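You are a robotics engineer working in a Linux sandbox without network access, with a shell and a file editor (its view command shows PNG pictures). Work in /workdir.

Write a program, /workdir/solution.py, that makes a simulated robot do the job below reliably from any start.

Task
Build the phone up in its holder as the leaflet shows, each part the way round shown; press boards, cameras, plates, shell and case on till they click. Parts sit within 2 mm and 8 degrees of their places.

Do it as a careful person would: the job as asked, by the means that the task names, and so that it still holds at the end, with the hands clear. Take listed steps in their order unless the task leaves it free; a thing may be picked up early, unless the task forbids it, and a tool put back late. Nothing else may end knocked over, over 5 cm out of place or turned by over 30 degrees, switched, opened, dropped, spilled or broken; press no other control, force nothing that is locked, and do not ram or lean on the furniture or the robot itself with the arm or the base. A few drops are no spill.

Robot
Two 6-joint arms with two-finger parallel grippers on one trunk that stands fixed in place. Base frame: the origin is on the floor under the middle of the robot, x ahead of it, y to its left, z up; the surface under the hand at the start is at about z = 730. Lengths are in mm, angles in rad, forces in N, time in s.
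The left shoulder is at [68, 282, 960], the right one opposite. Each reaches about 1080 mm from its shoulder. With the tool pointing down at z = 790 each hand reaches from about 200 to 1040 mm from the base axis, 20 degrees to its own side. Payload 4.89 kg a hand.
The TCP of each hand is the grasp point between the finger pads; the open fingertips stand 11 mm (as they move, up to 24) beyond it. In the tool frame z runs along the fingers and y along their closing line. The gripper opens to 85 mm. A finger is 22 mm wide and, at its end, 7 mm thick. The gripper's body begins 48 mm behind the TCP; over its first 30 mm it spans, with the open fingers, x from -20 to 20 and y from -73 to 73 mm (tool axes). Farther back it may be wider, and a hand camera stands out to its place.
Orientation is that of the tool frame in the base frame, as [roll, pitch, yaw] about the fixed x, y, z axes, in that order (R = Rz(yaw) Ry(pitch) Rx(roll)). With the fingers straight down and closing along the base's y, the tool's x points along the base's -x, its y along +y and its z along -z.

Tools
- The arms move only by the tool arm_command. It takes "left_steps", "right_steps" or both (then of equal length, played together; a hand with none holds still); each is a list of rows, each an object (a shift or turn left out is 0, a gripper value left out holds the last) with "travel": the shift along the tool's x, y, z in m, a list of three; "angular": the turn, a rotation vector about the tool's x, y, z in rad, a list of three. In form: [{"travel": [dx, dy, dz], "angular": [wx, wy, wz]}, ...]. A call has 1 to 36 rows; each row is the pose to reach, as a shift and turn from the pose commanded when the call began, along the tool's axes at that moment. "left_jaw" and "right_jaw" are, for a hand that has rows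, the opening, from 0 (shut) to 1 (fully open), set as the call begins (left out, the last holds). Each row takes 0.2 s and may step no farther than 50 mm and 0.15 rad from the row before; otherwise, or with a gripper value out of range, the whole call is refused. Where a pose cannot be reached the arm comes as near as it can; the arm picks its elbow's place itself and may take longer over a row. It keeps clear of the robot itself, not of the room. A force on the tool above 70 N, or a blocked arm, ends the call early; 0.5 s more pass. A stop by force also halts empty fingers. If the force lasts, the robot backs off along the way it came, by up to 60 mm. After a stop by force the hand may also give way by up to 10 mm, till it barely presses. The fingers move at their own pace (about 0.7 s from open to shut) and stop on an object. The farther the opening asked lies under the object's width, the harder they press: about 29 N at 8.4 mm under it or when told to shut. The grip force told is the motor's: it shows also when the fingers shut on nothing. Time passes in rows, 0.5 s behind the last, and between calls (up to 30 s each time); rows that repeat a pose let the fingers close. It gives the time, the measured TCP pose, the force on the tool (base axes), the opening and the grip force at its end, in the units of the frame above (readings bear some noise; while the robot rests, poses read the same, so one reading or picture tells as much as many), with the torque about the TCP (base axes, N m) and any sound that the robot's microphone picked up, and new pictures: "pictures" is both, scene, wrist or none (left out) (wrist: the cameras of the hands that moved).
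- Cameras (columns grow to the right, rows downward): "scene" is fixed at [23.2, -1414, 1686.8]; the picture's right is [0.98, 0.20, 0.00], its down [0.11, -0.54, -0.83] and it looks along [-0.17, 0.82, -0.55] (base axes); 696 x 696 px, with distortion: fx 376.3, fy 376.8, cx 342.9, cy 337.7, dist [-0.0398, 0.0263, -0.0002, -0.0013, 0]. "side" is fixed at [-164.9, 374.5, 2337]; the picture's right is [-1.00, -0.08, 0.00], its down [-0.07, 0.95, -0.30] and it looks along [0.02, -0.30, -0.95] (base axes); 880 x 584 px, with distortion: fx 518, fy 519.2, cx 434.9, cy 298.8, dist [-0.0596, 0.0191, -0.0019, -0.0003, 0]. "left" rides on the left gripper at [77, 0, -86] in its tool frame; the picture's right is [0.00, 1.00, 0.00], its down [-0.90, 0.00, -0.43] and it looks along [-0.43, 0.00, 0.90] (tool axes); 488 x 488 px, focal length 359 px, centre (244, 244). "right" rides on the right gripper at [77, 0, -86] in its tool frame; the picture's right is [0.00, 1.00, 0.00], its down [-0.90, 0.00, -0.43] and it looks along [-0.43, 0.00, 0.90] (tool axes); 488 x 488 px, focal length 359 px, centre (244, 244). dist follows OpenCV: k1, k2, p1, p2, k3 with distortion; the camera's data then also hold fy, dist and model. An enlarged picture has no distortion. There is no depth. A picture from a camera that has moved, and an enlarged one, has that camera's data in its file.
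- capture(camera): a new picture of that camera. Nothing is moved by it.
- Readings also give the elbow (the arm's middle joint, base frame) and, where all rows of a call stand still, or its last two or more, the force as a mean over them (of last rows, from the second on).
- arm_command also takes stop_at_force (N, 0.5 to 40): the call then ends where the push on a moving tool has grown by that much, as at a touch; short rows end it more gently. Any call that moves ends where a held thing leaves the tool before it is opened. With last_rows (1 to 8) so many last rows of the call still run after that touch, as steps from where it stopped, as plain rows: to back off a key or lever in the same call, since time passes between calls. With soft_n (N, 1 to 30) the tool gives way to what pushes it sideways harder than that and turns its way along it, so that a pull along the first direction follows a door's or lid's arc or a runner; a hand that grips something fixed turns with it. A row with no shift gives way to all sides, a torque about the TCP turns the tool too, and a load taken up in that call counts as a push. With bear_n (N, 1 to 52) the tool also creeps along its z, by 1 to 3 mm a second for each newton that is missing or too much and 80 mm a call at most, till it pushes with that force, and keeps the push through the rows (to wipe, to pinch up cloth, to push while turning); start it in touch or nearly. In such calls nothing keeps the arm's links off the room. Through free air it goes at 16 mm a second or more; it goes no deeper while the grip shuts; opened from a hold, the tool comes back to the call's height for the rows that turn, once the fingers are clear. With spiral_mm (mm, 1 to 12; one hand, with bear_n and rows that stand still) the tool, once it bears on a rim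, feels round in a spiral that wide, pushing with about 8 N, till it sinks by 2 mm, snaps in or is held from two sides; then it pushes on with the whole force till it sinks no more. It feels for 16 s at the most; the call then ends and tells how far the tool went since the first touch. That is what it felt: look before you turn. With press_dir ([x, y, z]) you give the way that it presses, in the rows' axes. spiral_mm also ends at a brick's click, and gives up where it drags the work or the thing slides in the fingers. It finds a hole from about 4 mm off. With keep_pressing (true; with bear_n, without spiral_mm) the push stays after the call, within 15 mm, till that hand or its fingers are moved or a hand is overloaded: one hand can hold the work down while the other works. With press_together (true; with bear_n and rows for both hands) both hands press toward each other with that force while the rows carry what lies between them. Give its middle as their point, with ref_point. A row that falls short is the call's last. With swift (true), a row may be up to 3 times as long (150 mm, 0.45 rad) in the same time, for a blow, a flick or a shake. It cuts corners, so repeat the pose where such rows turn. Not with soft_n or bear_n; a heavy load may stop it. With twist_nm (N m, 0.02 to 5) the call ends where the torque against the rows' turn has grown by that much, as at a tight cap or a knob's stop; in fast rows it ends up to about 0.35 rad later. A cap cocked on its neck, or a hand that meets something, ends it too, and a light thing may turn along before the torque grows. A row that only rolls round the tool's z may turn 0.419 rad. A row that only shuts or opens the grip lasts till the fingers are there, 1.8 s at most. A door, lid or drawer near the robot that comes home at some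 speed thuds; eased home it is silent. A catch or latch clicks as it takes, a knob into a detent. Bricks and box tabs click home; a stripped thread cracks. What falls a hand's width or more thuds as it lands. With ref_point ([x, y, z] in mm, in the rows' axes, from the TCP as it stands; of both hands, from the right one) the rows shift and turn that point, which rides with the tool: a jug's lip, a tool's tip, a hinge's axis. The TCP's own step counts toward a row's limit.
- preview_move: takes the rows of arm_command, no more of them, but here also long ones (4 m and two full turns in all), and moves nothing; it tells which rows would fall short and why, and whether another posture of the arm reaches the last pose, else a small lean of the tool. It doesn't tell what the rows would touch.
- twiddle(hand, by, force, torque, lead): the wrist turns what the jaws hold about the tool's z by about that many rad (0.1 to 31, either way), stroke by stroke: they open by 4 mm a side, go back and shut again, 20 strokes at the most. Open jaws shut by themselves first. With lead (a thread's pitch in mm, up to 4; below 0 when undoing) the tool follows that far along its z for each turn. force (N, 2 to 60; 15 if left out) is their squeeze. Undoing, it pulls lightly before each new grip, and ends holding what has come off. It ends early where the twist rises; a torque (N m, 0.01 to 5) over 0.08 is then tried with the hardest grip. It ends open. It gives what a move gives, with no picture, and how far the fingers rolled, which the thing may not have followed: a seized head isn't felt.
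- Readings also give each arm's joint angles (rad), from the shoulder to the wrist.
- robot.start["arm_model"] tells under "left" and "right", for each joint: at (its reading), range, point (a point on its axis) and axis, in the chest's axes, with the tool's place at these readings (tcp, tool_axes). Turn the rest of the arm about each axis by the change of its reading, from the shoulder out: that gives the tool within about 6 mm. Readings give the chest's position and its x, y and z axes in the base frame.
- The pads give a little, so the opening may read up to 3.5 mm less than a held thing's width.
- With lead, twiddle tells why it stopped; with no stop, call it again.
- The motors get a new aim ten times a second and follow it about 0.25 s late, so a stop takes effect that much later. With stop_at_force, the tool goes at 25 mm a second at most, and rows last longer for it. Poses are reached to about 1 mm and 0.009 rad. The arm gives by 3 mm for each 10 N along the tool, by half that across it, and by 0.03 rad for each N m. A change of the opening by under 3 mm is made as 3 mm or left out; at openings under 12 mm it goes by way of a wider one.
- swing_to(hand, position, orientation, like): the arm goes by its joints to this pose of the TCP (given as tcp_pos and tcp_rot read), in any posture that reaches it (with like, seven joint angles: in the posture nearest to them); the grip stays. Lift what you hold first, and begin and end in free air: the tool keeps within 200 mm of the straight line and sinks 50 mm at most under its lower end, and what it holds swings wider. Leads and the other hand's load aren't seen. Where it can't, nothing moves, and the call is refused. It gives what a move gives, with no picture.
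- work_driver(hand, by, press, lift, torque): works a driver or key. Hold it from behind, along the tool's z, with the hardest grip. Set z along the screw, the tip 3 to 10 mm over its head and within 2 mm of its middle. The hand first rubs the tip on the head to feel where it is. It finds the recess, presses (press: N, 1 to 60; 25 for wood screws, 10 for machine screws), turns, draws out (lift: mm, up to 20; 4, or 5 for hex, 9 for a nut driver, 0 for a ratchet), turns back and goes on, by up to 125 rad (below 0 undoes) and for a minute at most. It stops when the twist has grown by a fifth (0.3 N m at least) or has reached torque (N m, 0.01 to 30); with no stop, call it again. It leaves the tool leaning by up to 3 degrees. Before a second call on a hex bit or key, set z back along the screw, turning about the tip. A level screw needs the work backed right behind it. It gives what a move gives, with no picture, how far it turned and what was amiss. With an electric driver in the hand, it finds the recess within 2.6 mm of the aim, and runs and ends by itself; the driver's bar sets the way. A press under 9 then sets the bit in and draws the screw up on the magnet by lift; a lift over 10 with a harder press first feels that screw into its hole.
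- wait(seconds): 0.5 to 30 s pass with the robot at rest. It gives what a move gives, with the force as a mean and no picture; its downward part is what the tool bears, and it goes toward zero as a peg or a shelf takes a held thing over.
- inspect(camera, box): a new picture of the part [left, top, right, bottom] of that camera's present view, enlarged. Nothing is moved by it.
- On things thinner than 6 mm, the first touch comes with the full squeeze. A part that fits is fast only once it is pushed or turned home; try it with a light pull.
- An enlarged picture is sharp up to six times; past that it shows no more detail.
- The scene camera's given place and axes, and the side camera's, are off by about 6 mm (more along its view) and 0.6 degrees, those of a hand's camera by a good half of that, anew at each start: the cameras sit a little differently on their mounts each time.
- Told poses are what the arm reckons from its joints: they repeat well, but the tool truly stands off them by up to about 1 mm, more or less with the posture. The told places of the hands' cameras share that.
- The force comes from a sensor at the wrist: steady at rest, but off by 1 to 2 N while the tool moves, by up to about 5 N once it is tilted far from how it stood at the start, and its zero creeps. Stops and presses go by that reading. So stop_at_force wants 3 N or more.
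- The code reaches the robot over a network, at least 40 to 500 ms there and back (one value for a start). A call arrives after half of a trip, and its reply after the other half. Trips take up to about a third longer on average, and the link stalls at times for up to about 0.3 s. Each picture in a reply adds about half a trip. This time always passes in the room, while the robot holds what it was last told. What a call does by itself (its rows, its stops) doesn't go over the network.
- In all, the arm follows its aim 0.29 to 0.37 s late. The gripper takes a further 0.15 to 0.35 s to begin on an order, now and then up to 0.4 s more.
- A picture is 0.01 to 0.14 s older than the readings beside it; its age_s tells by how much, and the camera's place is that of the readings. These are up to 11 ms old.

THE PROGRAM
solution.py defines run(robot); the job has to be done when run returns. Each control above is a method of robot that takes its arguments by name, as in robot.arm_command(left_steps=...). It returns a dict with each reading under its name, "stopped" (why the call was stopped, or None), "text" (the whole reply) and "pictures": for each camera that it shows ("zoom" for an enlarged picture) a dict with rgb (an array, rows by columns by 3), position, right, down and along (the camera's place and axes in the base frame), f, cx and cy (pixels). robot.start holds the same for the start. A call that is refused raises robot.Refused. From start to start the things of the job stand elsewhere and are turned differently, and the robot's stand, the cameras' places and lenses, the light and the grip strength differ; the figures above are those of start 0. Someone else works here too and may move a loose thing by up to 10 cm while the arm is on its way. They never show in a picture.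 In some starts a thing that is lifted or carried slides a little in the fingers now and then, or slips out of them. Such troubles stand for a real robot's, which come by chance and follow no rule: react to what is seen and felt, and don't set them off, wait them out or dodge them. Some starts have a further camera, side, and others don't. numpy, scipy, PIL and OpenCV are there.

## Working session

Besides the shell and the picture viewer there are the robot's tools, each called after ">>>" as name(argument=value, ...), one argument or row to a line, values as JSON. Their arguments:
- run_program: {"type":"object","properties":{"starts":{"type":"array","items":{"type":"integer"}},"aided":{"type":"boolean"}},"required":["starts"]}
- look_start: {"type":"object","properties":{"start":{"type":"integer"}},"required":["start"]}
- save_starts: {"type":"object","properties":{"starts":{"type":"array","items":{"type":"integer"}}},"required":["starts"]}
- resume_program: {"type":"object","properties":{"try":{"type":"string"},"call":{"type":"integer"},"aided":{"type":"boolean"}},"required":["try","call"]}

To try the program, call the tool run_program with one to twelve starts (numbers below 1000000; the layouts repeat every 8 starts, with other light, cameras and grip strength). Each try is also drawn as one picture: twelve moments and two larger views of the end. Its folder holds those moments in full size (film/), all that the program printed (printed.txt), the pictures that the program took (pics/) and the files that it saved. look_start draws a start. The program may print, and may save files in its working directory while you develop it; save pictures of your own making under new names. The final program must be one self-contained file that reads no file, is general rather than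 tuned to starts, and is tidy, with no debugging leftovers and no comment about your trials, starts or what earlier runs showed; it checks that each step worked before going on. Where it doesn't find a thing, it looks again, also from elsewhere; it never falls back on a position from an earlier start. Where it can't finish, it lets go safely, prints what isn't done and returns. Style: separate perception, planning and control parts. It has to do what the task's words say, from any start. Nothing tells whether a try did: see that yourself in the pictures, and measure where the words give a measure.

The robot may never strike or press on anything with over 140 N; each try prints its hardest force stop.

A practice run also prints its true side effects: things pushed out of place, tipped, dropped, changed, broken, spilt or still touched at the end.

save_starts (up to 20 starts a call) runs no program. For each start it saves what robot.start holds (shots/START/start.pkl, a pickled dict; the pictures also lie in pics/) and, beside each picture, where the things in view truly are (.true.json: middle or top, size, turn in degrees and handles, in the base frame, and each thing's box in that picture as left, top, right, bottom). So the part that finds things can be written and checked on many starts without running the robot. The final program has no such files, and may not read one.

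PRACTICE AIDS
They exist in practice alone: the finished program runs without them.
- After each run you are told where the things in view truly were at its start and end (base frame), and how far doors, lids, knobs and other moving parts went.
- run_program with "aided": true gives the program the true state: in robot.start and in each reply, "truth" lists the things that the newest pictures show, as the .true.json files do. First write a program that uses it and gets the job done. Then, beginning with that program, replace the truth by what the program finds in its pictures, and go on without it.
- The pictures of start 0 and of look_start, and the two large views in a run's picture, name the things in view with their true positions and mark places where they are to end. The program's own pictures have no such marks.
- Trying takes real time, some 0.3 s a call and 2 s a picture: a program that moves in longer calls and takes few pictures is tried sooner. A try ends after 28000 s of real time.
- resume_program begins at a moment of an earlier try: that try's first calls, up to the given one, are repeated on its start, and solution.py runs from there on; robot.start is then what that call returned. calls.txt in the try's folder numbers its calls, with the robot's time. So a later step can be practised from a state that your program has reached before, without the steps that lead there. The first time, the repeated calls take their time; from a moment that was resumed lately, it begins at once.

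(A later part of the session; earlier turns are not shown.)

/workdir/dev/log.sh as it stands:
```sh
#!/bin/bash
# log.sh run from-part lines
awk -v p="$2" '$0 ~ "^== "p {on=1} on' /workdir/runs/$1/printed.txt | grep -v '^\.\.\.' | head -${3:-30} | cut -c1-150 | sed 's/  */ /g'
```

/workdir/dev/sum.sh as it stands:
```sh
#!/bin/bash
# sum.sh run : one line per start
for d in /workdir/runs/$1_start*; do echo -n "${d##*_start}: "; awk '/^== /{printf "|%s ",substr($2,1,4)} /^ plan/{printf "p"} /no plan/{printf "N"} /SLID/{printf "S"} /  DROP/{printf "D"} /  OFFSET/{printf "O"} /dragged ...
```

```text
truly, at the end (base frame, mm): earpiece middle [581.0, 58.0, 756.0], turned -90.0 degrees; lithium battery middle [580.0, -8.0, 756.0], turned -90.0 degrees; sim carrier middle [563.0, 39.0, 753.0], turned -90.0 degrees; main board middle [573.0, 39.0, 757.0], turned -90.0 degrees; board shield middle [573.0, 39.0, 760.0], turned -89.0 degrees; small camera middle [599.0, 40.0, 756.0], turned -90.0 degrees; charging board middle [567.0, -50.0, 755.0], turned -89.0 degrees; antenna plate middle [580.0, -50.0, 760.0], turned -89.0 degrees; rear shell middle [580.0, 0.0, 759.0], turned -90.0 degrees; bumper case middle [580.0, 0.0, 758.0], turned -90.0 degrees; precision driver middle [626.0, 387.0, 795.0], turned -90.0 degrees; precision driver middle [626.0, 423.0, 795.0], turned -90.0 degrees; precision driver middle [626.0, 351.0, 795.0], turned -90.0 degrees; precision driver middle [626.0, 459.0, 795.0], turned -90.0 degrees; bit ring middle [435.0, 405.0, 741.0], turned -90.0 degrees; precision driver middle [662.0, 387.0, 795.0], turned -90.0 degrees
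                                                                                                                                                                                                                                                                                                                                                                                                                                                                                                                                                                                                                                                                                                                                                                                                                                                                                                                                                                                                                                                                                                                                                                                                                                                                                                                                                                                                                                                                                                                                                                                                                                                                                                                                                                                                                                                                                                                                                                                                                                                                                                                                                                                                                                                                                                                                                                                                                                                                                                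                                                                                                  .

start 87: the program ran to its end; ended at 1227 s after 662 calls; force stops 0; side effects: none; picture: runs/041_start87/film.png
truly, at the start (base frame, mm): earpiece middle [631.0, 241.0, 736.0], turned -119.0 degrees; loudspeaker middle [477.0, 224.0, 736.0], turned -88.0 degrees; lithium battery middle [630.0, -165.0, 743.0], turned -90.0 degrees; sim carrier middle [636.0, -251.0, 741.0], turned -93.0 degrees; main board middle [529.0, 196.0, 741.0], turned -88.0 degrees; board shield middle [618.0, 197.0, 741.0], turned -87.0 degrees; large camera middle [440.0, 195.0, 744.0], turned -90.0 degrees; small camera middle [530.0, 140.0, 743.0], turned -90.0 degrees; charging board middle [578.0, 149.0, 735.0], turned -80.0 degrees; antenna plate middle [530.0, 255.0, 741.0], turned -90.0 degrees; rear shell middle [440.0, -200.0, 743.0], turned -90.0 degrees; bumper case middle [541.0, -203.0, 745.0], turned -93.0 degrees; precision driver middle [626.0, 351.0, 795.0], turned -90.0 degrees; precision driver middle [662.0, 351.0, 795.0], turned -90.0 degrees; precision driver middle [626.0, 387.0, 795.0], turned -90.0 degrees; precision driver middle [662.0, 387.0, 795.0], turned -90.0 degrees
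truly, at the end (base frame, mm): earpiece middle [580.0, 58.0, 756.0], turned -90.0 degrees; loudspeaker middle [592.0, -50.0, 756.0], turned -90.0 degrees; lithium battery middle [580.0, -7.0, 756.0], turned -90.0 degrees; sim carrier middle [563.0, 39.0, 753.0], turned -90.0 degrees; main board middle [573.0, 39.0, 757.0], turned -90.0 degrees; board shield middle [573.0, 39.0, 760.0], turned -90.0 degrees; small camera middle [599.0, 41.0, 756.0], turned -92.0 degrees; charging board middle [567.0, -50.0, 755.0], turned -92.0 degrees; antenna plate middle [580.0, -50.0, 760.0], turned -89.0 degrees; rear shell middle [580.0, 0.0, 759.0], turned -90.0 degrees; bumper case middle [580.0, 0.0, 758.0], turned -90.0 degrees; precision driver middle [626.0, 387.0, 795.0], turned -90.0 degrees; precision driver middle [626.0, 423.0, 795.0], turned -90.0 degrees; precision driver middle [626.0, 351.0, 795.0], turned -90.0 degrees; precision driver middle [626.0, 459.0, 795.0], turned -90.0 degrees; spare bit middle [548.0, 393.0, 748.0], turned -90.0 degrees
                                                                                                                                                                                                                                                                                                                                                                                                                                                                                                                                                                                                                                                                                                                                                                                                                                                                                                                                                                                                                                                                                                                                                                                                                                                                                                                                                                               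                                                                                                                                                                                                                                                                                                                                                                                                                                                                                                                                                                                                                                                                                                                                                                                                                                                                                                                                                                                                                                                                                                                                                                                                                   .

start 88: the program ran to its end; ended at 1152 s after 657 calls; force stops 0; side effects: none; picture: runs/041_start88/film.png
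truly, at the start (base frame, mm): vibration motor middle [440.0, 140.0, 743.0], turned -90.0 degrees; earpiece middle [583.0, 247.0, 736.0], turned -97.0 degrees; loudspeaker middle [481.0, 217.0, 736.0], turned -92.0 degrees; lithium battery middle [630.0, -165.0, 743.0], turned -90.0 degrees; sim carrier middle [630.0, -250.0, 741.0], turned -90.0 degrees; main board middle [530.0, 195.0, 741.0], turned -90.0 degrees; board shield middle [602.0, 197.0, 739.0], turned -95.0 degrees; large camera middle [440.0, 195.0, 744.0], turned -90.0 degrees; small camera middle [530.0, 140.0, 743.0], turned -90.0 degrees; charging board middle [606.0, 156.0, 739.0], turned -92.0 degrees; antenna plate middle [530.0, 255.0, 741.0], turned -90.0 degrees; rear shell middle [440.0, -200.0, 743.0], turned -90.0 degrees; bumper case middle [536.0, -212.0, 745.0], turned -96.0 degrees; precision driver middle [626.0, 351.0, 795.0], turned -90.0 degrees; precision driver middle [626.0, 387.0, 795.0], turned -90.0 degrees; precision driver middle [662.0, 351.0, 795.0], turned -90.0 degrees
truly, at the end (base frame, mm): vibration motor middle [599.0, 30.0, 756.0], turned -90.0 degrees; earpiece middle [580.0, 58.0, 756.0], turned -89.0 degrees; loudspeaker middle [592.0, -51.0, 756.0], turned -90.0 degrees; lithium battery middle [581.0, -7.0, 756.0], turned -90.0 degrees; main board middle [573.0, 39.0, 757.0], turned -90.0 degrees; board shield middle [573.0, 39.0, 760.0], turned -89.0 degrees; large camera middle [599.0, 54.0, 757.0], turned -89.0 degrees; small camera middle [599.0, 40.0, 756.0], turned -91.0 degrees; charging board middle [567.0, -50.0, 755.0], turned -90.0 degrees; antenna plate middle [580.0, -50.0, 760.0], turned -87.0 degrees; rear shell middle [580.0, 0.0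, 759.0], turned -90.0 degrees; bumper case middle [580.0, 0.0, 758.0], turned -90.0 degrees; precision driver middle [626.0, 387.0, 795.0], turned -90.0 degrees; precision driver middle [626.0, 423.0, 795.0], turned -90.0 degrees; precision driver middle [626.0, 351.0, 795.0], turned -90.0 degrees; precision driver middle [626.0, 459.0, 795.0], turned -90.0 degrees
                                                                                                                                                                                                                                                                                                                                                                                                                                                                                                                                                                                                                                                                                                                                                                                                                                                                                                                                                                                                                                                                                                                                                                                                                                                                                                                                                                                                                                                                                                                                                                                                                                                                                                                                                                                                                                                                                                                                                                                                                                                                                                               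                                                                                                                                                                                                                                                                                                                                                                                                                                                                                   .

start 89: the program ran to its end; ended at 1299 s after 648 calls; force stops 0; side effects: none; picture: runs/041_start89/film.png
truly, at the start (base frame, mm): earpiece middle [579.0, 247.0, 736.0], turned -91.0 degrees; loudspeaker middle [476.0, 223.0, 736.0], turned -93.0 degrees; lithium battery middle [633.0, -168.0, 743.0], turned -86.0 degrees; sim carrier middle [618.0, -241.0, 738.0], turned -76.0 degrees; main board middle [530.0, 210.0, 740.0], turned -89.0 degrees; board shield middle [594.0, 203.0, 738.0], turned -105.0 degrees; large camera middle [440.0, 195.0, 744.0], turned -90.0 degrees; small camera middle [530.0, 140.0, 743.0], turned -90.0 degrees; charging board middle [621.0, 156.0, 739.0], turned -90.0 degrees; antenna plate middle [530.0, 255.0, 741.0], turned -90.0 degrees; rear shell middle [440.0, -200.0, 743.0], turned -90.0 degrees; bumper case middle [535.0, -200.0, 745.0], turned -90.0 degrees; precision driver middle [626.0, 351.0, 795.0], turned -90.0 degrees; precision driver middle [662.0, 351.0, 795.0], turned -90.0 degrees; precision driver middle [626.0, 387.0, 795.0], turned -90.0 degrees; precision driver middle [662.0, 387.0, 795.0], turned -90.0 degrees
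truly, at the end (base frame, mm): earpiece middle [581.0, 58.0, 756.0], turned -90.0 degrees; loudspeaker middle [592.0, -51.0, 756.0], turned -89.0 degrees; lithium battery middle [580.0, -8.0, 756.0], turned -90.0 degrees; sim carrier middle [563.0, 39.0, 753.0], turned -90.0 degrees; main board middle [573.0, 39.0, 757.0], turned -90.0 degrees; board shield middle [573.0, 39.0, 760.0], turned -90.0 degrees; large camera middle [599.0, 54.0, 757.0], turned -90.0 degrees; small camera middle [599.0, 40.0, 756.0], turned -92.0 degrees; charging board middle [567.0, -51.0, 755.0], turned -91.0 degrees; antenna plate middle [580.0, -51.0, 760.0], turned -90.0 degrees; rear shell middle [580.0, 0.0, 759.0], turned -90.0 degrees; bumper case middle [580.0, 0.0, 758.0], turned -90.0 degrees; precision driver middle [626.0, 387.0, 795.0], turned -90.0 degrees; precision driver middle [626.0, 423.0, 795.0], turned -90.0 degrees; precision driver middle [626.0, 351.0, 795.0], turned -90.0 degrees; precision driver middle [626.0, 459.0, 795.0], turned -90.0 degrees
                                                                                                                                                                                                                                                                                                                                                                                                                                                                                                                                                                                                                                                                                                                                                                                                                                                                                                                                                                                                                                                                                                                                                                                                                                                                                                                                                                             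                                                                                                                                                                                                                                                                                                                                                                                                                                                                                                                                                                                                                                                                                                                                                                                                                                                                                                                                                                                                                                                                                                                                                                                                                     .

start 90: the program ran to its end; ended at 1129 s after 563 calls; force stops 0; side effects: none; picture: runs/041_start90/film.png
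truly, at the start (base frame, mm): vibration motor middle [440.0, 140.0, 743.0], turned -90.0 degrees; earpiece middle [585.0, 151.0, 736.0], turned -110.0 degrees; loudspeaker middle [480.0, 189.0, 736.0], turned -81.0 degrees; lithium battery middle [630.0, -165.0, 743.0], turned -90.0 degrees; sim carrier middle [634.0, -238.0, 737.0], turned -104.0 degrees; main board middle [549.0, 197.0, 740.0], turned -84.0 degrees; board shield middle [620.0, 195.0, 741.0], turned -90.0 degrees; large camera middle [440.0, 195.0, 744.0], turned -90.0 degrees; small camera middle [530.0, 140.0, 743.0], turned -90.0 degrees; charging board middle [620.0, 140.0, 742.0], turned -90.0 degrees; antenna plate middle [549.0, 255.0, 741.0], turned -90.0 degrees; rear shell middle [440.0, -200.0, 743.0], turned -90.0 degrees; bumper case middle [535.0, -200.0, 745.0], turned -90.0 degrees; precision driver middle [626.0, 351.0, 795.0], turned -90.0 degrees; precision driver middle [662.0, 351.0, 795.0], turned -90.0 degrees; precision driver middle [626.0, 387.0, 795.0], turned -90.0 degrees
truly, at the end (base frame, mm): vibration motor middle [599.0, 30.0, 756.0], turned -90.0 degrees; earpiece middle [581.0, 58.0, 756.0], turned -90.0 degrees; loudspeaker middle [592.0, -50.0, 756.0], turned -90.0 degrees; lithium battery middle [580.0, -7.0, 756.0], turned -90.0 degrees; sim carrier middle [563.0, 39.0, 753.0], turned -90.0 degrees; main board middle [573.0, 39.0, 757.0], turned -90.0 degrees; board shield middle [573.0, 39.0, 760.0], turned -90.0 degrees; large camera middle [599.0, 54.0, 757.0], turned -88.0 degrees; small camera middle [599.0, 40.0, 756.0], turned -90.0 degrees; charging board middle [567.0, -50.0, 755.0], turned -91.0 degrees; antenna plate middle [580.0, -50.0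, 760.0], turned -90.0 degrees; rear shell middle [580.0, 0.0, 759.0], turned -90.0 degrees; bumper case middle [580.0, 0.0, 758.0], turned -90.0 degrees; precision driver middle [626.0, 387.0, 795.0], turned -90.0 degrees; precision driver middle [626.0, 423.0, 795.0], turned -90.0 degrees; precision driver middle [626.0, 351.0, 795.0], turned -90.0 degrees
                                                                                                                                                                                                                                                                                                                                                                                                                                                                                                                                                                                                                                                                                                                                                                                                                                                                                                                                                                                                                                                                                                                                                                                                                                                                                                                                                                                                                                                                                                                                                                                                                                                                                                                                                                                                                                                                                                                                                                                                                                                                                                                       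                                                                                                                                                                                                                                                                                                                                                                                                                                                                           .

start 91: the program ran to its end; ended at 1089 s after 602 calls; force stops 0; side effects: none; picture: runs/041_start91/film.png
truly, at the start (base frame, mm): earpiece middle [620.0, 255.0, 743.0], turned -90.0 degrees; loudspeaker middle [434.0, 238.0, 736.0], turned -90.0 degrees; lithium battery middle [630.0, -165.0, 743.0], turned -90.0 degrees; sim carrier middle [632.0, -238.0, 737.0], turned -99.0 degrees; main board middle [530.0, 195.0, 741.0], turned -90.0 degrees; board shield middle [619.0, 206.0, 740.0], turned -86.0 degrees; large camera middle [440.0, 195.0, 744.0], turned -90.0 degrees; charging board middle [579.0, 166.0, 735.0], turned -93.0 degrees; antenna plate middle [565.0, 255.0, 738.0], turned -90.0 degrees; rear shell middle [440.0, -200.0, 743.0], turned -90.0 degrees; bumper case middle [535.0, -200.0, 745.0], turned -90.0 degrees; precision driver middle [662.0, 351.0, 795.0], turned -90.0 degrees; precision driver middle [662.0, 387.0, 795.0], turned -90.0 degrees; precision driver middle [662.0, 423.0, 795.0], turned -90.0 degrees; precision driver middle [626.0, 351.0, 795.0], turned -90.0 degrees; precision driver middle [626.0, 387.0, 795.0], turned -90.0 degrees
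truly, at the end (base frame, mm): earpiece middle [580.0, 58.0, 756.0], turned -90.0 degrees; loudspeaker middle [592.0, -51.0, 756.0], turned -90.0 degrees; lithium battery middle [581.0, -8.0, 756.0], turned -90.0 degrees; sim carrier middle [563.0, 39.0, 753.0], turned -90.0 degrees; main board middle [573.0, 39.0, 757.0], turned -91.0 degrees; board shield middle [573.0, 39.0, 760.0], turned -90.0 degrees; large camera middle [599.0, 54.0, 757.0], turned -91.0 degrees; charging board middle [567.0, -51.0, 755.0], turned -91.0 degrees; antenna plate middle [580.0, -51.0, 760.0], turned -91.0 degrees; rear shell middle [580.0, 0.0, 759.0], turned -90.0 degrees; bumper case middle [580.0, 0.0, 758.0], turned -90.0 degrees; precision driver middle [626.0, 387.0, 795.0], turned -90.0 degrees; precision driver middle [626.0, 423.0, 795.0], turned -90.0 degrees; precision driver middle [626.0, 351.0, 795.0], turned -90.0 degrees; precision driver middle [626.0, 459.0, 795.0], turned -90.0 degrees; precision driver middle [662.0, 387.0, 795.0], turned -90.0 degrees
                                                                                                                                                                                                                                                                                                                                                                                                                                                                                                                                                                                                                                                                                                                                                                                                                                                                                                                                                                                                                                                                                                                                                                                                                                                                                                                                                                        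                                                                                                                                                                                                                                                                                                                                                                                                                                                                                                                                                                                                                                                                                                                                                                                                                                                                                                                                                                                                                                                                                                                                                                                                                          .

start 92: the program ran to its end; ended at 1243 s after 650 calls; force stops 0; side effects: none; picture: runs/041_start92/film.png
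truly, at the start (base frame, mm): earpiece middle [595.0, 258.0, 736.0], turned -86.0 degrees; loudspeaker middle [461.0, 239.0, 736.0], turned -93.0 degrees; lithium battery middle [630.0, -165.0, 743.0], turned -90.0 degrees; sim carrier middle [620.0, -252.0, 740.0], turned -85.0 degrees; main board middle [530.0, 195.0, 741.0], turned -90.0 degrees; board shield middle [616.0, 216.0, 738.0], turned -79.0 degrees; large camera middle [440.0, 195.0, 744.0], turned -90.0 degrees; small camera middle [617.0, 140.0, 743.0], turned -95.0 degrees; charging board middle [582.0, 159.0, 735.0], turned -64.0 degrees; antenna plate middle [531.0, 239.0, 738.0], turned -100.0 degrees; rear shell middle [440.0, -200.0, 743.0], turned -90.0 degrees; bumper case middle [535.0, -200.0, 745.0], turned -90.0 degrees; precision driver middle [626.0, 351.0, 795.0], turned -90.0 degrees; precision driver middle [626.0, 387.0, 795.0], turned -90.0 degrees; precision driver middle [662.0, 351.0, 795.0], turned -90.0 degrees; precision driver middle [662.0, 387.0, 795.0], turned -90.0 degrees
truly, at the end (base frame, mm): earpiece middle [581.0, 58.0, 756.0], turned -90.0 degrees; loudspeaker middle [592.0, -50.0, 756.0], turned -90.0 degrees; lithium battery middle [580.0, -7.0, 756.0], turned -90.0 degrees; sim carrier middle [563.0, 39.0, 753.0], turned -90.0 degrees; main board middle [573.0, 39.0, 757.0], turned -90.0 degrees; board shield middle [573.0, 39.0, 760.0], turned -89.0 degrees; large camera middle [599.0, 54.0, 757.0], turned -90.0 degrees; small camera middle [599.0, 40.0, 756.0], turned -90.0 degrees; charging board middle [567.0, -50.0, 755.0], turned -89.0 degrees; antenna plate middle [580.0, -50.0, 760.0], turned -90.0 degrees; rear shell middle [580.0, 0.0,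 759.0], turned -90.0 degrees; bumper case middle [580.0, 0.0, 758.0], turned -90.0 degrees; precision driver middle [626.0, 387.0, 795.0], turned -90.0 degrees; precision driver middle [626.0, 423.0, 795.0], turned -90.0 degrees; precision driver middle [626.0, 351.0, 795.0], turned -90.0 degrees; precision driver middle [626.0, 459.0, 795.0], turned -90.0 degrees
                                                                                                                                                                                                                                                                                                                                                                                                                                                                                                                                                                                                                                                                                                                                                                                                                                                                                                                                                                                                                                                                                                                                                                                                                                                                                                                                                                                                                                                                                                                                                                                                                                                                                                                                                                                                                                                                                                                                                                                                                                                                                                                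                                                                                                                                                                                                                                                                                                                                                                                                                                                                                  .

start 93: the program ran to its end; ended at 1108 s after 587 calls; force stops 0; side effects: none; picture: runs/041_start93/film.png
truly, at the start (base frame, mm): earpiece middle [607.0, 250.0, 738.0], turned -61.0 degrees; loudspeaker middle [475.0, 192.0, 736.0], turned -97.0 degrees; lithium battery middle [630.0, -165.0, 743.0], turned -90.0 degrees; sim carrier middle [630.0, -250.0, 741.0], turned -90.0 degrees; main board middle [530.0, 177.0, 739.0], turned -91.0 degrees; board shield middle [620.0, 179.0, 738.0], turned -94.0 degrees; small camera middle [530.0, 140.0, 743.0], turned -90.0 degrees; charging board middle [620.0, 140.0, 742.0], turned -90.0 degrees; antenna plate middle [530.0, 255.0, 741.0], turned -90.0 degrees; rear shell middle [440.0, -200.0, 743.0], turned -90.0 degrees; bumper case middle [535.0, -200.0, 745.0], turned -90.0 degrees; precision driver middle [626.0, 351.0, 795.0], turned -90.0 degrees; precision driver middle [662.0, 351.0, 795.0], turned -90.0 degrees; precision driver middle [626.0, 387.0, 795.0], turned -90.0 degrees; precision driver middle [662.0, 387.0, 795.0], turned -90.0 degrees; spare bit middle [548.0, 342.0, 748.0], turned -90.0 degrees
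truly, at the end (base frame, mm): earpiece middle [580.0, 58.0, 756.0], turned -90.0 degrees; loudspeaker middle [593.0, -50.0, 756.0], turned -90.0 degrees; lithium battery middle [580.0, -8.0, 756.0], turned -90.0 degrees; main board middle [573.0, 39.0, 757.0], turned -90.0 degrees; board shield middle [573.0, 39.0, 760.0], turned -90.0 degrees; small camera middle [599.0, 40.0, 756.0], turned -89.0 degrees; charging board middle [567.0, -51.0, 755.0], turned -91.0 degrees; antenna plate middle [580.0, -51.0, 760.0], turned -90.0 degrees; rear shell middle [580.0, 0.0, 759.0], turned -90.0 degrees; bumper case middle [580.0, 0.0, 758.0], turned -90.0 degrees; precision driver middle [626.0, 387.0, 795.0], turned -90.0 degrees; precision driver middle [626.0, 423.0, 795.0], turned -90.0 degrees; precision driver middle [626.0, 351.0, 795.0], turned -90.0 degrees; precision driver middle [626.0, 459.0, 795.0], turned -90.0 degrees; spare bit middle [548.0, 392.0, 748.0], turned -90.0 degrees; bit ring middle [435.0, 405.0, 741.0], turned -90.0 degrees
                                                                                                                                                                                                                                                                                                                                                                                                                                                                                                                                                                                                                                                                                                                                                                                                                                                                                                                                                                                                                                                                                                                                                                                                                                                                                                                                                                                 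                                                                                                                                                                                                                                                                                                                                                                                                                                                                                                                                                                                                                                                                                                                                                                                                                                                                                                                                                                                                                                                                                                                                                                                                                 .

start 94: the program ran to its end; ended at 1080 s after 618 calls; force stops 0; side effects: none; picture: runs/041_start94/film.png
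truly, at the start (base frame, mm): earpiece middle [622.0, 241.0, 736.0], turned 91.0 degrees; loudspeaker middle [445.0, 238.0, 736.0], turned -91.0 degrees; lithium battery middle [630.0, -165.0, 743.0], turned -90.0 degrees; sim carrier middle [632.0, -249.0, 741.0], turned -95.0 degrees; main board middle [540.0, 194.0, 741.0], turned -91.0 degrees; board shield middle [613.0, 195.0, 741.0], turned -91.0 degrees; small camera middle [530.0, 140.0, 743.0], turned -90.0 degrees; charging board middle [620.0, 140.0, 742.0], turned -90.0 degrees; antenna plate middle [530.0, 255.0, 741.0], turned -90.0 degrees; rear shell middle [440.0, -200.0, 743.0], turned -90.0 degrees; bumper case middle [528.0, -204.0, 745.0], turned -86.0 degrees; precision driver middle [662.0, 351.0, 795.0], turned -90.0 degrees; precision driver middle [626.0, 351.0, 795.0], turned -90.0 degrees; precision driver middle [662.0, 387.0, 795.0], turned -90.0 degrees; precision driver middle [626.0, 387.0, 795.0], turned -90.0 degrees; phone chassis middle [580.0, 0.0, 755.0], turned -90.0 degrees
truly, at the end (base frame, mm): earpiece middle [581.0, 58.0, 756.0], turned -90.0 degrees; loudspeaker middle [593.0, -51.0, 756.0], turned -90.0 degrees; lithium battery middle [580.0, -8.0, 756.0], turned -90.0 degrees; sim carrier middle [563.0, 39.0, 753.0], turned -90.0 degrees; main board middle [573.0, 39.0, 757.0], turned -90.0 degrees; board shield middle [573.0, 39.0, 760.0], turned -90.0 degrees; small camera middle [599.0, 40.0, 756.0], turned -90.0 degrees; charging board middle [567.0, -51.0, 755.0], turned -88.0 degrees; antenna plate middle [580.0, -51.0, 760.0], turned -89.0 degrees; rear shell middle [580.0, 0.0, 759.0], turned -90.0 degrees; bumper case middle [580.0, 0.0, 758.0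], turned -90.0 degrees; precision driver middle [626.0, 387.0, 795.0], turned -90.0 degrees; precision driver middle [626.0, 423.0, 795.0], turned -90.0 degrees; precision driver middle [626.0, 351.0, 795.0], turned -90.0 degrees; precision driver middle [626.0, 459.0, 795.0], turned -90.0 degrees; spare bit middle [548.0, 392.0, 748.0], turned -90.0 degrees
                                                                                                                                                                                                                                                                                                                                                                                                                                                                                                                                                                                                                                                                                                                                                                                                                                                                                                                                                                                                                                                                                                                                                                                                                                                                                                                                                                                                                                                                                                                                                                                                                                                                                                                                                                                                                                                                                                                                                                                                                                                                                                                      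                                                                                                                                                                                                                                                                                                                                                                                                                                                                            .

start 95: the program ran to its end; ended at 1079 s after 627 calls; force stops 0; side effects: none; picture: runs/041_start95/film.png
truly, at the start (base frame, mm): vibration motor middle [440.0, 140.0, 743.0], turned -90.0 degrees; earpiece middle [631.0, 241.0, 736.0], turned -119.0 degrees; loudspeaker middle [477.0, 224.0, 736.0], turned -88.0 degrees; lithium battery middle [630.0, -165.0, 743.0], turned -90.0 degrees; sim carrier middle [636.0, -251.0, 741.0], turned -93.0 degrees; main board middle [529.0, 195.0, 741.0], turned -88.0 degrees; board shield middle [618.0, 197.0, 741.0], turned -87.0 degrees; large camera middle [440.0, 195.0, 744.0], turned -90.0 degrees; small camera middle [530.0, 140.0, 743.0], turned -90.0 degrees; charging board middle [578.0, 149.0, 735.0], turned -80.0 degrees; antenna plate middle [530.0, 255.0, 741.0], turned -90.0 degrees; rear shell middle [440.0, -200.0, 743.0], turned -90.0 degrees; bumper case middle [541.0, -203.0, 745.0], turned -93.0 degrees; precision driver middle [626.0, 351.0, 795.0], turned -90.0 degrees; precision driver middle [662.0, 351.0, 795.0], turned -90.0 degrees; precision driver middle [626.0, 387.0, 795.0], turned -90.0 degrees
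truly, at the end (base frame, mm): vibration motor middle [599.0, 30.0, 756.0], turned -90.0 degrees; earpiece middle [580.0, 57.0, 756.0], turned -89.0 degrees; loudspeaker middle [593.0, -51.0, 756.0], turned -90.0 degrees; lithium battery middle [580.0, -8.0, 756.0], turned -90.0 degrees; sim carrier middle [563.0, 39.0, 753.0], turned -90.0 degrees; main board middle [573.0, 39.0, 757.0], turned -90.0 degrees; board shield middle [573.0, 39.0, 760.0], turned -91.0 degrees; large camera middle [599.0, 54.0, 757.0], turned -91.0 degrees; small camera middle [599.0, 40.0, 756.0], turned -90.0 degrees; charging board middle [567.0, -50.0, 755.0], turned -91.0 degrees; antenna plate middle [580.0, -50.0, 760.0], turned -90.0 degrees; rear shell middle [580.0, 0.0, 759.0], turned -90.0 degrees; bumper case middle [580.0, 0.0, 758.0], turned -90.0 degrees; precision driver middle [626.0, 387.0, 795.0], turned -90.0 degrees; precision driver middle [626.0, 423.0, 795.0], turned -90.0 degrees; precision driver middle [626.0, 351.0, 795.0], turned -90.0 degrees
                                                                                                                                                                                                                                                                                                                                                                                                                                                                                                                                                                                                                                                                                                                                                                                                                                                                                                                                                                                                                                                                                                                                                                                                                                                                                                                                                                               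                                                                                                                                                                                                                                                                                                                                                                                                                                                                                                                                                                                                                                                                                                                                                                                                                                                                                                                                                                                                                                                                                                                                                                                                                   .
```

```bash
cd /workdir; dev/sum.sh 041 | cut -c1-330; grep -h "Trying again\|Stopped\|Not parked" runs/041_start*/printed.txt | sort | uniq -c
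```

```text
84: |main p*|larg p*|smal p*|vibr p.|earp p.|char pp*|loud pp.|batt p.|boar pp*|ante pp*|rear p*|SIM pp>13>-1|bump p.* [629,93]
85: |main pp*|larg pS*|smal p*|vibr p.|earp pp.|char pL*|loud pS.|batt p.|boar pp*|ante p*|rear p.*|SIM p>-0|bump p.* [576,91]
86: |main p*|larg p*|smal p*|vibr p.|earp ppp.|char p*|loud pp.|batt p.|boar p*|ante p*|rear p.*|SIM p>15>-1|bump p.* [596,93]
87: |main p*|larg p*|smal p*|vibr pp.|earp pp.|char p!pppnr*|loud p.|batt p.|boar pp*|ante p*|rear p.*|SIM pp>13>-0|bump p.* [662,123]
88: |main p*|larg p*|smal p*|vibr p.|earp p.|char pp*|loud p.|batt p.|boar pp*|ante p.........pnr...pnr.*|rear p.*|SIM p>-1|bump p.* [657,92]
89: |main pp*|larg p*|smal p*|vibr p.|earp p.|char pp*|loud p!pp.|batt p.|boar pp*|ante p*|rear p.*|SIM pp>-1|bump p.* [648,115]
90: |main pp*|larg p*|smal p*|vibr p.|earp p.|char p*|loud p.|batt p.|boar p*|ante p*|rear p.*|SIM pp>-1|bump p.* [563,78]
91: |main p*|larg p*|smal p*|vibr p.|earp p.|char pp*|loud pp.|batt p.|boar pp*|ante p*|rear p.*|SIM pp>-0|bump p.* [602,89]
92: |main p*|larg p*|smal p*|vibr p.|earp p.|char pp*|loud pp.|batt p.|boar pp*|ante p!pp*|rear p.*|SIM pp>-0|bump p.* [650,102]
93: |main pp*|larg p*|smal p*|vibr p.|earp pp.|char p*|loud p.|batt p.|boar pp*|ante p*|rear p.*|SIM p>14>-0|bump p.* [587,81]
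94: |main p*|larg pS*|smal pS*|vibr pp.|earp ppp.|char p*|loud pp.|batt p.|boar p*|ante p*|rear p.*|SIM p>15>-1|bump p.* [618,90]
95: |main p*|larg p*|smal p*|vibr p.|earp pp.|char p!pp*|loud p.|batt p.|boar pp*|ante p*|rear p.*|SIM pp>14>-0|bump p.* [627,104]
      1 Trying again: the antenna plate no longer lies where it was.
      2 Trying again: the charging board no longer lies where it was.
      1 Trying again: the loudspeaker no longer lies where it was.
```

View /workdir/runs/041_start89/film.png

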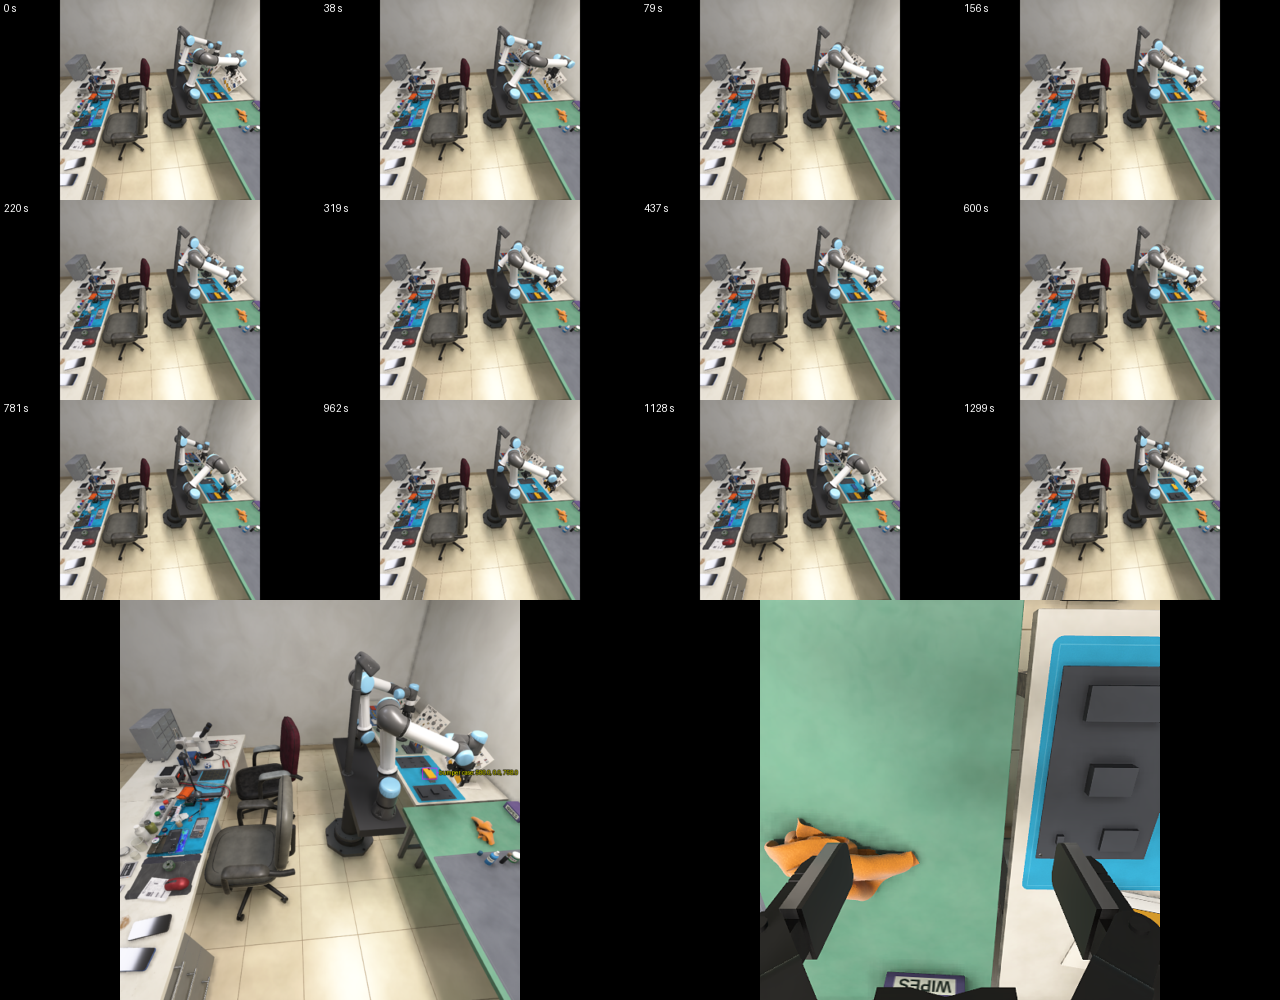

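```bash
cd /workdir && dev/log.sh 041_start88 ante 62; echo; dev/log.sh 041_start85 char 16
```

```text
== antenna plate (call 403, cpu 71)
 #410 measure 0.93/0.93/0.93 [-51.1 254.7 -10.1] [-0. -0. -0.]
 plan 3.8 w 18.8 pinch 0 slack 2.5 at [ 0. 0. -1.9] pick -0/0 -> [ 0. -51. 9.] -0/0
 #413 follow 0.90/0.77 [-0.01 -0.03 -0.01] [-0.1 -0.5 -0.1] open 24.0
 #418 gripped 0.72/0.71 [ 0.6 -0.02 0.04] [ 1.9 -0.7 -0.5] open 18.4
 #421 in_hand 0.99 open 18.4
 drop 3.4 left 0.1 [-0.5 0.4 -0.6] [-0.24 0.32 3.55]
 #432 measure 0.91/0.91/0.91 seat [ 0.38 -0.3 0.99] [ 0. -0. 5.]
 #432 in_place 0.44/0.44/0.80 [0.17 0.2 1.53] [-0.6 -0.2 1.7]
 touch 1.60
 press 22 1.60 0
 touch 1.30
 press 31 1.60 0
 touch 1.40
 press 40 1.70 0
 touch 1.50
 #449 measure 0.91/0.91/0.92 seat [ 0.18 -0.02 0.89] [ 0. -0. 5.]
 touch 1.40
 press 22 1.30 0
 touch 1.50
 press 31 1.40 0
 touch 1.70
 press 40 1.40 0
 touch 1.80
 #468 measure 0.91/0.91/0.89 seat [ 0.36 -0.27 0.97] [ 0. -0. 4.9]
 touch 1.70
 press 22 1.60 0
 touch 1.60
 press 31 1.50 0
 touch 1.40
 press 40 1.60 0
 touch 1.70
 #487 measure 0.91/0.91/0.89 seat [ 0.32 -0.19 1.11] [ 0. -0. 4.7]
 plan 10.5 w 18.8 pinch 1 slack 2.5 at [-10.5 0. 3.2] pick 4/20 -> [-50. 255. -10.] -0/20
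 nudge (array([0. , 0. , 0.5]), 0, array([-1. , 0.6, -0. ]))
 #493 dragged [-1.05 0.64 0. ] F [-0.2 0.1 -0.5]
 #498 measure 0.91/0.91/0.91 seat [-0.42 0.32 1.13] [ 0. -0. 4.4]
 touch 1.70
 press 22 1.60 0
 touch 1.60
 press 31 1.50 0
 touch 1.60
 press 40 1.40 0
 touch 1.50
 #515 measure 0.91/0.91/0.92 seat [ 0.28 -0.41 1.23] [ 0. -0. 4.1]
 plan 10.5 w 18.8 pinch 1 slack 2.5 at [-10.5 0. 3.2] pick 4/20 -> [-50. 255. -10.] -0/20
 nudge (array([0. , 0. , 0.5]), 0, array([-0.8, 1.1, -0. ]))
 #521 dragged [-0.77 1.13 0. ] F [-0.5 0.3 -0.5]
 #526 measure 0.91/0.91/0.92 seat [0.05 0.34 0.78] [ 0. -0. 3.9]
 touch 1.60
 press 22 1.60 0
 touch 1.50
 #533 heard: snap
 press 31 0.20 1
== rear shell (call 538, cpu 84)
 #545 measure 0.93/0.91/0.83 [-139.5 -200.3 -9.9] [ 0. -0. -0.1]
 plan 0.7 w 57.2 pinch 0 slack 2.5 at [0. 0. 1.9] pick 90/0 -> [0. 0. 6.] 90/0
 #548 follow 0.97/0.91 [-0.08 -0.31 0.1 ] [ 0.4 -0.3 0.1] open 62.4
 #553 gripped 0.93/0.91 [ 0.02 -0.05 0.36] [ 0.3 -0.5 0. ] open 57.1
 #556 in_hand 0.94 open 57.1
 drop 0.3 left 1.1 [-0.5 0.7 3.5] [ 0.63 -0.15 1.46]
 #567 measure 0.91/0.88/0.89 seat [0.63 0.3 1.21] [ 0. -0. -0.1]

== charging board (call 262, cpu 47)
 #271 measure 0.79/0.79/0.69 [ 39.8 140.3 -10. ] [ 0. -0. 0.]
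 plan 9.1 w 18.8 pinch 0 slack 2.5 at [10.5 0. -2.3] pick 0/0 -> [-13. -51. 3.] 0/0
 #274 follow 0.80/0.75 [ 0.16 -0.11 -0.05] [ 0. -0.4 0. ] open 24.1
 #277 stopped in row 5 (left hand): the held thing left the tool; the commanded pose is now the measured one
 #279 gripped 0.75/0.70 [-0.45 0.08 0.09] [-0.8 -0.7 -1.1] open 18.8
 #282 in_hand 0.92 open 18.3
 drop 7.4 left -0.0 [-0.3 0.4 0.9] [0.14 0.79 7.43]
 #293 measure 0.73/0.73/0.48 seat [-0.14 -0.11 1.02] [-0. -0. 1.5]
 #293 in_place 0.74/0.74/0.49 [-0.08 -0.1 0.81] [-0.4 -0.9 1.5]
 touch 1.37
 #297 heard: snap
 press 22 -0.33 1
== loudspeaker (call 298, cpu 59)
 #305 measure 0.85/0.97/0.83 [-79.3 144.7 -16.8] [-0. 0. 18.5]
 plan 2.4 w 18.8 pinch 0 slack 2.5 at [-9.1 0. 1.8] pick 19/0 -> [ 12. -51. 3.] 0/0
```

```bash
cd /workdir && cat dev/src/00_geometry.py dev/src/10_models.py
```

```text
"""Builds the phone up in its holder, in the order of the leaflet.

Parts of this file: geometry, models (what the things look like and where they belong),
perception (finding things in the hand cameras' pictures), planning (grasps that clear the
surroundings), control (arm moves) and the job. Lengths are in mm, angles in rad, forces in N.
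"""
import copy
from collections import namedtuple
from contextlib import suppress
from dataclasses import dataclass
from functools import partial
from itertools import product, takewhile

import cv2
import numpy as np
from scipy.ndimage import gaussian_filter1d
from scipy.optimize import least_squares
from scipy.spatial.transform import Rotation

# ======================================================================================
# Geometry
# ======================================================================================

rad = np.radians
inv = np.linalg.inv
norm = np.linalg.norm
EX, EY, EZ = np.eye(3)


def pose(position=(0, 0, 0), rotation=None):
    T = np.eye(4)
    T[:3, 3] = position
    if rotation is not None:
        T[:3, :3] = rotation
    return T


def shift(x=0.0, y=0.0, z=0.0):
    return pose((x, y, z))


def turn(axis, angle):
    return pose(rotation=cv2.Rodrigues(np.asarray(axis, float) * angle)[0])


def twist(x):
    """The pose of a six-vector: shift, then rotation vector."""
    return pose(x[:3], cv2.Rodrigues(np.array(x[3:6], float))[0])


def untwist(T):
    return np.r_[T[:3, 3], Rotation.from_matrix(T[:3, :3]).as_rotvec()]


def apply(T, points):
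    return np.asarray(points, float) @ T[:3, :3].T + T[:3, 3]


def unit(v):
    return v / np.maximum(norm(v, axis=-1, keepdims=True), 1e-12)


def placed(T, position):
    """T's orientation at another position."""
    return pose(position, T[:3, :3])


def heading(T):
    return np.arctan2(T[1, 0], T[0, 0])


def tilt(T):
    return np.arccos(np.clip(T[2, 2], -1, 1))


def face_up(T):
    return tilt(T) < rad(50)


def angle_between(A, B):
    return np.arccos(np.clip((np.trace(A[:3, :3].T @ B[:3, :3]) - 1) / 2, -1, 1))


def levelled(T, any_axis=True):
    """T turned the least way so that one of its axes, or else its z, is vertical."""
    k = np.argmax(np.abs(T[2, :3])) if any_axis else 2
    up = T[:3, k] * np.copysign(1, T[2, k])
    return placed(turn(unit(np.cross(up, EZ)), np.arccos(min(1.0, up[2]))) @ T, T[:3, 3])


def box_corners(low, high):
    return np.array([[x, y, z] for x in (low[0], high[0]) for y in (low[1], high[1])
                     for z in (low[2], high[2])], float)


# ======================================================================================
# Models
# ======================================================================================
# A thing's frame has its origin under its middle. For a phone part the right way round it is
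# parallel to the chassis's frame: y towards the camera end, x away from the SIM slot, z up.

Prism = namedtuple('Prism', 'x y sx sy z0 z1 colour corner fillet traced face', defaults=(0.0, 0.0, True, None))
Prism.__doc__ = """An upright prism on a rounded rectangle; with z0 == z1, a mark on top of one.

With a face (one of the LIES) it is given in that turned frame, and shows only while that frame is upright.
"""

LIES = [turn(axis, quarters * np.pi / 2) for axis, quarters in ((EX, 0), (EX, 2), (EX, 1), (EY, 1), (EX, 3), (EY, 3))]

BLACK, DARK, GREY, LIGHT_GREY = (48, 48, 48), (66, 66, 67), (125, 125, 125), (185, 185, 185)
SILVER, WHITE = (165, 160, 150), (200, 196, 186)
GREEN, BLUE, NAVY, RED = (42, 88, 58), (44, 70, 118), (64, 84, 128), (162, 52, 46)
ORANGE, COPPER, GOLD, YELLOW, PINK = (200, 116, 37), (180, 115, 50), (200, 157, 55), (195, 143, 32), (208, 88, 140)


def mark(x, y, sx, sy, z, colour, corner=0.0):
    return Prism(x, y, sx, sy, z, z, colour, corner)


def underside(x, y, sx, sy, colour):
    return Prism(x, -y, sx, sy, 0.0, 0.0, colour, face=LIES[1])


def disc(x, y, diameter, z0, z1, colour):
    return Prism(x, y, diameter, diameter, z0, z1, colour, diameter / 2)


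def block(x, y, sx, sy, z0, z1, colour, inset=0.0):
    """A box whose sides lie in the shade, so that only the outline of its top shows well."""
    shaded = tuple(0.6 * c for c in colour)
    return [Prism(x, y, sx, sy, z0, z1, shaded, traced=False), mark(x, y, sx - inset, sy - inset, z1, colour)]


def stout_block(sx, sy, sz, colour, inset):
    """As block, for a box that may lie on any of its faces."""
    prisms = block(0, 0, sx, sy, 0, sz, colour)[:1]
    for lie in LIES:
        size, (x, y, z) = np.abs(lie[:3, :3].T) @ (sx, sy, sz), apply(inv(lie), (0, 0, sz / 2))
        prisms.append(mark(x, y, *(size[:2] - inset), z + size[2] / 2, colour)._replace(face=lie))
    return prisms


LOOKS = {
    'main board': [
        *block(0, 0, 34.2, 26.2, 0, 1.0, GREEN),
        *block(10.04, 4.53, 10.1, 11.1, 1.0, 2.2, BLACK),
        *block(10.29, -7.55, 10.5, 7.05, 1.0, 2.7, ORANGE),
        *block(-6.83, 0, 17.2, 22.9, 1.0, 2.7, SILVER),
        underside(0, 0, 34.2, 26.2, GREEN)],
    'large camera': [
        Prism(0, 0, 13.5, 13.5, 0, 5.9, BLACK, fillet=0.4),
        disc(0, 0, 10.8, 5.9, 6.3, DARK),
        disc(0, 0, 8.75, 6.4, 6.4, (60, 60, 62)),
        disc(0, 0, 6.05, 6.9, 6.9, BLACK)],
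    'small camera': [
        Prism(0, 0, 10.1, 10.1, 0, 5.6, GOLD, fillet=0.4),
        disc(0, 0, 7.55, 5.6, 6.0, BLACK)],
    'earpiece': [
        Prism(0, 0, 15.2, 7.2, 0, 5.35, RED, fillet=0.9),
        mark(0, 0, 11.27, 4.04, 5.35, DARK)],
    'vibration motor': [
        *stout_block(13.45, 7.15, 5.05, WHITE, 0.12),
        mark(0, 0, 9.1, 4.9, 5.45, LIGHT_GREY)],
    'vibration motor from afar': stout_block(13.45, 7.15, 5.05, WHITE, 0.12),
    'charging board': [
        *block(0, 0, 22.1, 18.8, 0, 1.0, BLUE),
        *block(0, 6.05, 18.1, 4.04, 1.0, 3.0, BLACK),
        *block(0, -5.36, 8.8, 7.5, 1.0, 4.3, SILVER, 0.8),
        underside(0, 0, 22.1, 18.8, BLUE)],
    'loudspeaker': [
        *stout_block(24.8, 18.8, 5.4, BLACK, 0.4),
        mark(0, 0, 18.1, 12.1, 5.7, SILVER),
        mark(0, 0, 15.06, 9.03, 5.7, DARK, 2)],
    'battery': [
        Prism(0, 0, 50.55, 62.65, 0, 6, SILVER, fillet=1.0),
        mark(0, 24.96, 46, 8, 6, ORANGE)],
    'board shield': block(0, 0, 34.1, 26.1, 0, 1.0, SILVER) + [underside(0, 0, 34.1, 26.1, SILVER)] + [
        disc(5.515 * i, 5.02 * j, 1.95, 1.0, 1.0, BLACK) for i in (-2, -1, 0, 1, 2) for j in (-1.5, -0.5, 0.5, 1.5)],
    'antenna plate': block(0, 0, 49, 18.8, 0, 1.0, WHITE) + [underside(0, 0, 49, 18.8, WHITE)] + [
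        mark(s * x, s * y, sx, sy, 1.0, COPPER) for s in (1, -1)
        for x, y, sx, sy in ((21.1, 0, 1.4, 12), (16.55, -6, 9.1, 1.4), (12, -1.5, 1.4, 9), (8, 3, 8, 1.4))],
    'rear shell': [
        Prism(0, 0, 57.2, 128.4, 0, 5.6, NAVY, 8, 0.8),
        mark(18.48, 47.65, 14.9, 29.84, 5.6, BLACK, 6)],
    'SIM carrier': [
        *block(0, 0, 22.9, 14.3, 0, 1.8, DARK),
        mark(-10.4, 0, 2.1, 14.3, 1.8, SILVER),
        mark(2.04, 0, 12.14, 8.95, 1.8, PINK),
        underside(0, 0, 22.9, 14.3, DARK),
        underside(-10.4, 0, 2.1, 14.3, SILVER)],
    'bumper case': [
        Prism(0, 0, 61, 132.2, 0, 10.6, YELLOW, 10, 0.8),
        mark(18.3, 47.1, 16, 30.5, 10.6, BLACK)],
    'chassis': [
        Prism(0, 0, 57.2, 128.4, 3.0, 3.0, GREY, 8, traced=False),
        mark(18.66, 54.29, 2.4, 7.0, 2.9, GOLD),
        mark(18.66, 40.35, 2.2, 6.0, 2.9, GOLD),
        mark(18.66, 29.61, 6.0, 2.0, 2.9, GOLD),
        mark(0.0, 57.61, 8.0, 2.0, 2.9, GOLD),
        mark(-14.04, 20.07, 10.0, 4.0, 2.9, GOLD),
        mark(12.04, -50.88, 7.0, 3.0, 2.9, GOLD),
        mark(-13.04, -50.88, 12.0, 3.0, 2.9, GOLD),
        mark(0.0, -11.04, 40.0, 50.0, 3.0, BLACK, 2),
        Prism(-7.1, 38.94, 34.8, 26.8, 5.5, 5.5, DARK, traced=False),
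        mark(4.0, 38.94, 3.15, 14.15, 5.5, GOLD)],
    'chassis from afar': [
        mark(0, 0, 57.2, 128.4, 5, GREY, 8),
        mark(0.0, -11.04, 40.0, 50.0, 3.0, BLACK, 2),
        mark(-7.1, 38.94, 36, 28, 5.5, DARK)],
    'tray': [mark(0, 0, 265, 165, 0, DARK)],
}


@dataclass(frozen=True)
class Part:
    name: str
    side: str           # the arm that handles it, and the tray that it comes on
    stand: tuple        # its pedestal, in the tray's frame
    seat: tuple         # its place, in the chassis's frame
    height: float       # of its highest point
    guide: float        # how far the walls around that place rise above it
    ways: int           # how many headings look the same
    thumb: tuple        # where the shut fingers press on it: x and y from its middle, and their pitch
    clicks: bool
    tumbles: bool = False   # stout enough to rest on a side


PARTS = [
    Part('main board', 'left', (-2.5, -2.5), (-7.1, 38.94, 5.45), 2.7, 4.2, 1, (0, 0, 0), True),
    Part('large camera', 'left', (-92.5, -2.5), (18.66, 54.29, 3), 6.95, 3.0, 4, (5, 1, 0), True, True),
    Part('small camera', 'left', (-2.5, -57.5), (18.66, 40.35, 3), 6.65, 3.0, 4, (5, -2.5, 0), True, True),
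    Part('vibration motor', 'left', (-92.5, -57.5), (18.66, 29.6, 3), 5.45, 3.0, 2, (5, -4, 0), False, True),
    Part('earpiece', 'left', (87.5, 57.5), (0, 57.6, 3), 5.35, 3.0, 2, (-4, 4, 0), False, True),
    Part('charging board', 'left', (87.5, -57.5), (-13.04, -50.88, 3), 4.35, 4.4, 1, (0, -1, -25), True),
    Part('loudspeaker', 'left', (-92.5, 57.5), (12.04, -50.88, 3), 5.6, 3.0, 2, (-4, 0, 0), False, True),
    Part('battery', 'right', (97.5, 32.5), (0, -7.7, 3), 6.0, 3.0, 1, (0, 0, 0), False),
    Part('board shield', 'left', (87.5, -2.5), (-7.1, 38.94, 9.1), 1.0, 1.0, 2, (0, 0, 0), True),
    Part('antenna plate', 'left', (-2.5, 57.5), (0, -50.88, 9.1), 1.0, 1.0, 2, (0, 0, 0), True),
    Part('rear shell', 'right', (-92.5, -2.5), (0, 0, 6.0), 5.6, 1.0, 1, (0, 0, 0), True),
    Part('SIM carrier', 'right', (97.5, -52.5), (-17.1, 38.94, 2.55), 1.8, 0.0, 1, (0, 0, 0), False),
    Part('bumper case', 'right', (2.5, -2.5), (0, 0, 2.7), 10.6, 1.0, 1, (0, 0, 0), True),
]

SIM = PARTS[-2]

# Heights in the chassis's frame.
MAT, TRAY, PEDESTAL, FLOOR, RIBS, SAFE = -20.0, -17.0, -10.0, 3.0, 6.2, 26.0
PEDESTAL_SHARE = 0.75
CLEARING = (-135.0, -95.0)  # places along x on the free stretch of mat in front of the holder

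WIDEST, PAD_HALF_WIDTH, PAD_THICKNESS = 85.0, 11.0, 7.0
WALL, SLOT_ENTRY = -28.6, 14.7    # the wall with the SIM slot; how far the carrier sticks out when it is let go
ABOVE_SLOT = box_corners((WALL, -64, 4.6), (-WALL, 64, 11.6))

# What stands in the fingers' way at the holder: x from, to, y from, to, top.
HOLDER_BLOCKS = [(-24, 24, -70, 70, 0), (-23.5, 23.5, -89, 89, -14)] + [
    (*x, *y, 2.1) for x in ((-34, -15), (15, 34)) for y in ((-70, -50), (50, 70))]
CHASSIS_BLOCKS = [(-28.6, 28.6, -64.3, 64.3, FLOOR), (-28.6, 28.6, 23.7, 64.3, 7.4), (-28.6, 28.6, -64.3, -39.1, 7.4),
                  (-28.6, -25.4, -40, 24, 7.4), (25.4, 28.6, -40, 24, 7.4)] + [
    (*x, *y, 10.1) for x in ((-25.5, -20), (6, 11.3)) for y in ((24.5, 30), (47, 53.5))] + [
    (*sorted((s * x0, s * x1)), *y, 10.1) for s in (1, -1) for x0, x1, y in (
        (24.7, 25.8, (-56, -46)), (15, 22, (-41.4, -40.3)), (15, 22, (-61.5, -60.4)))]
```

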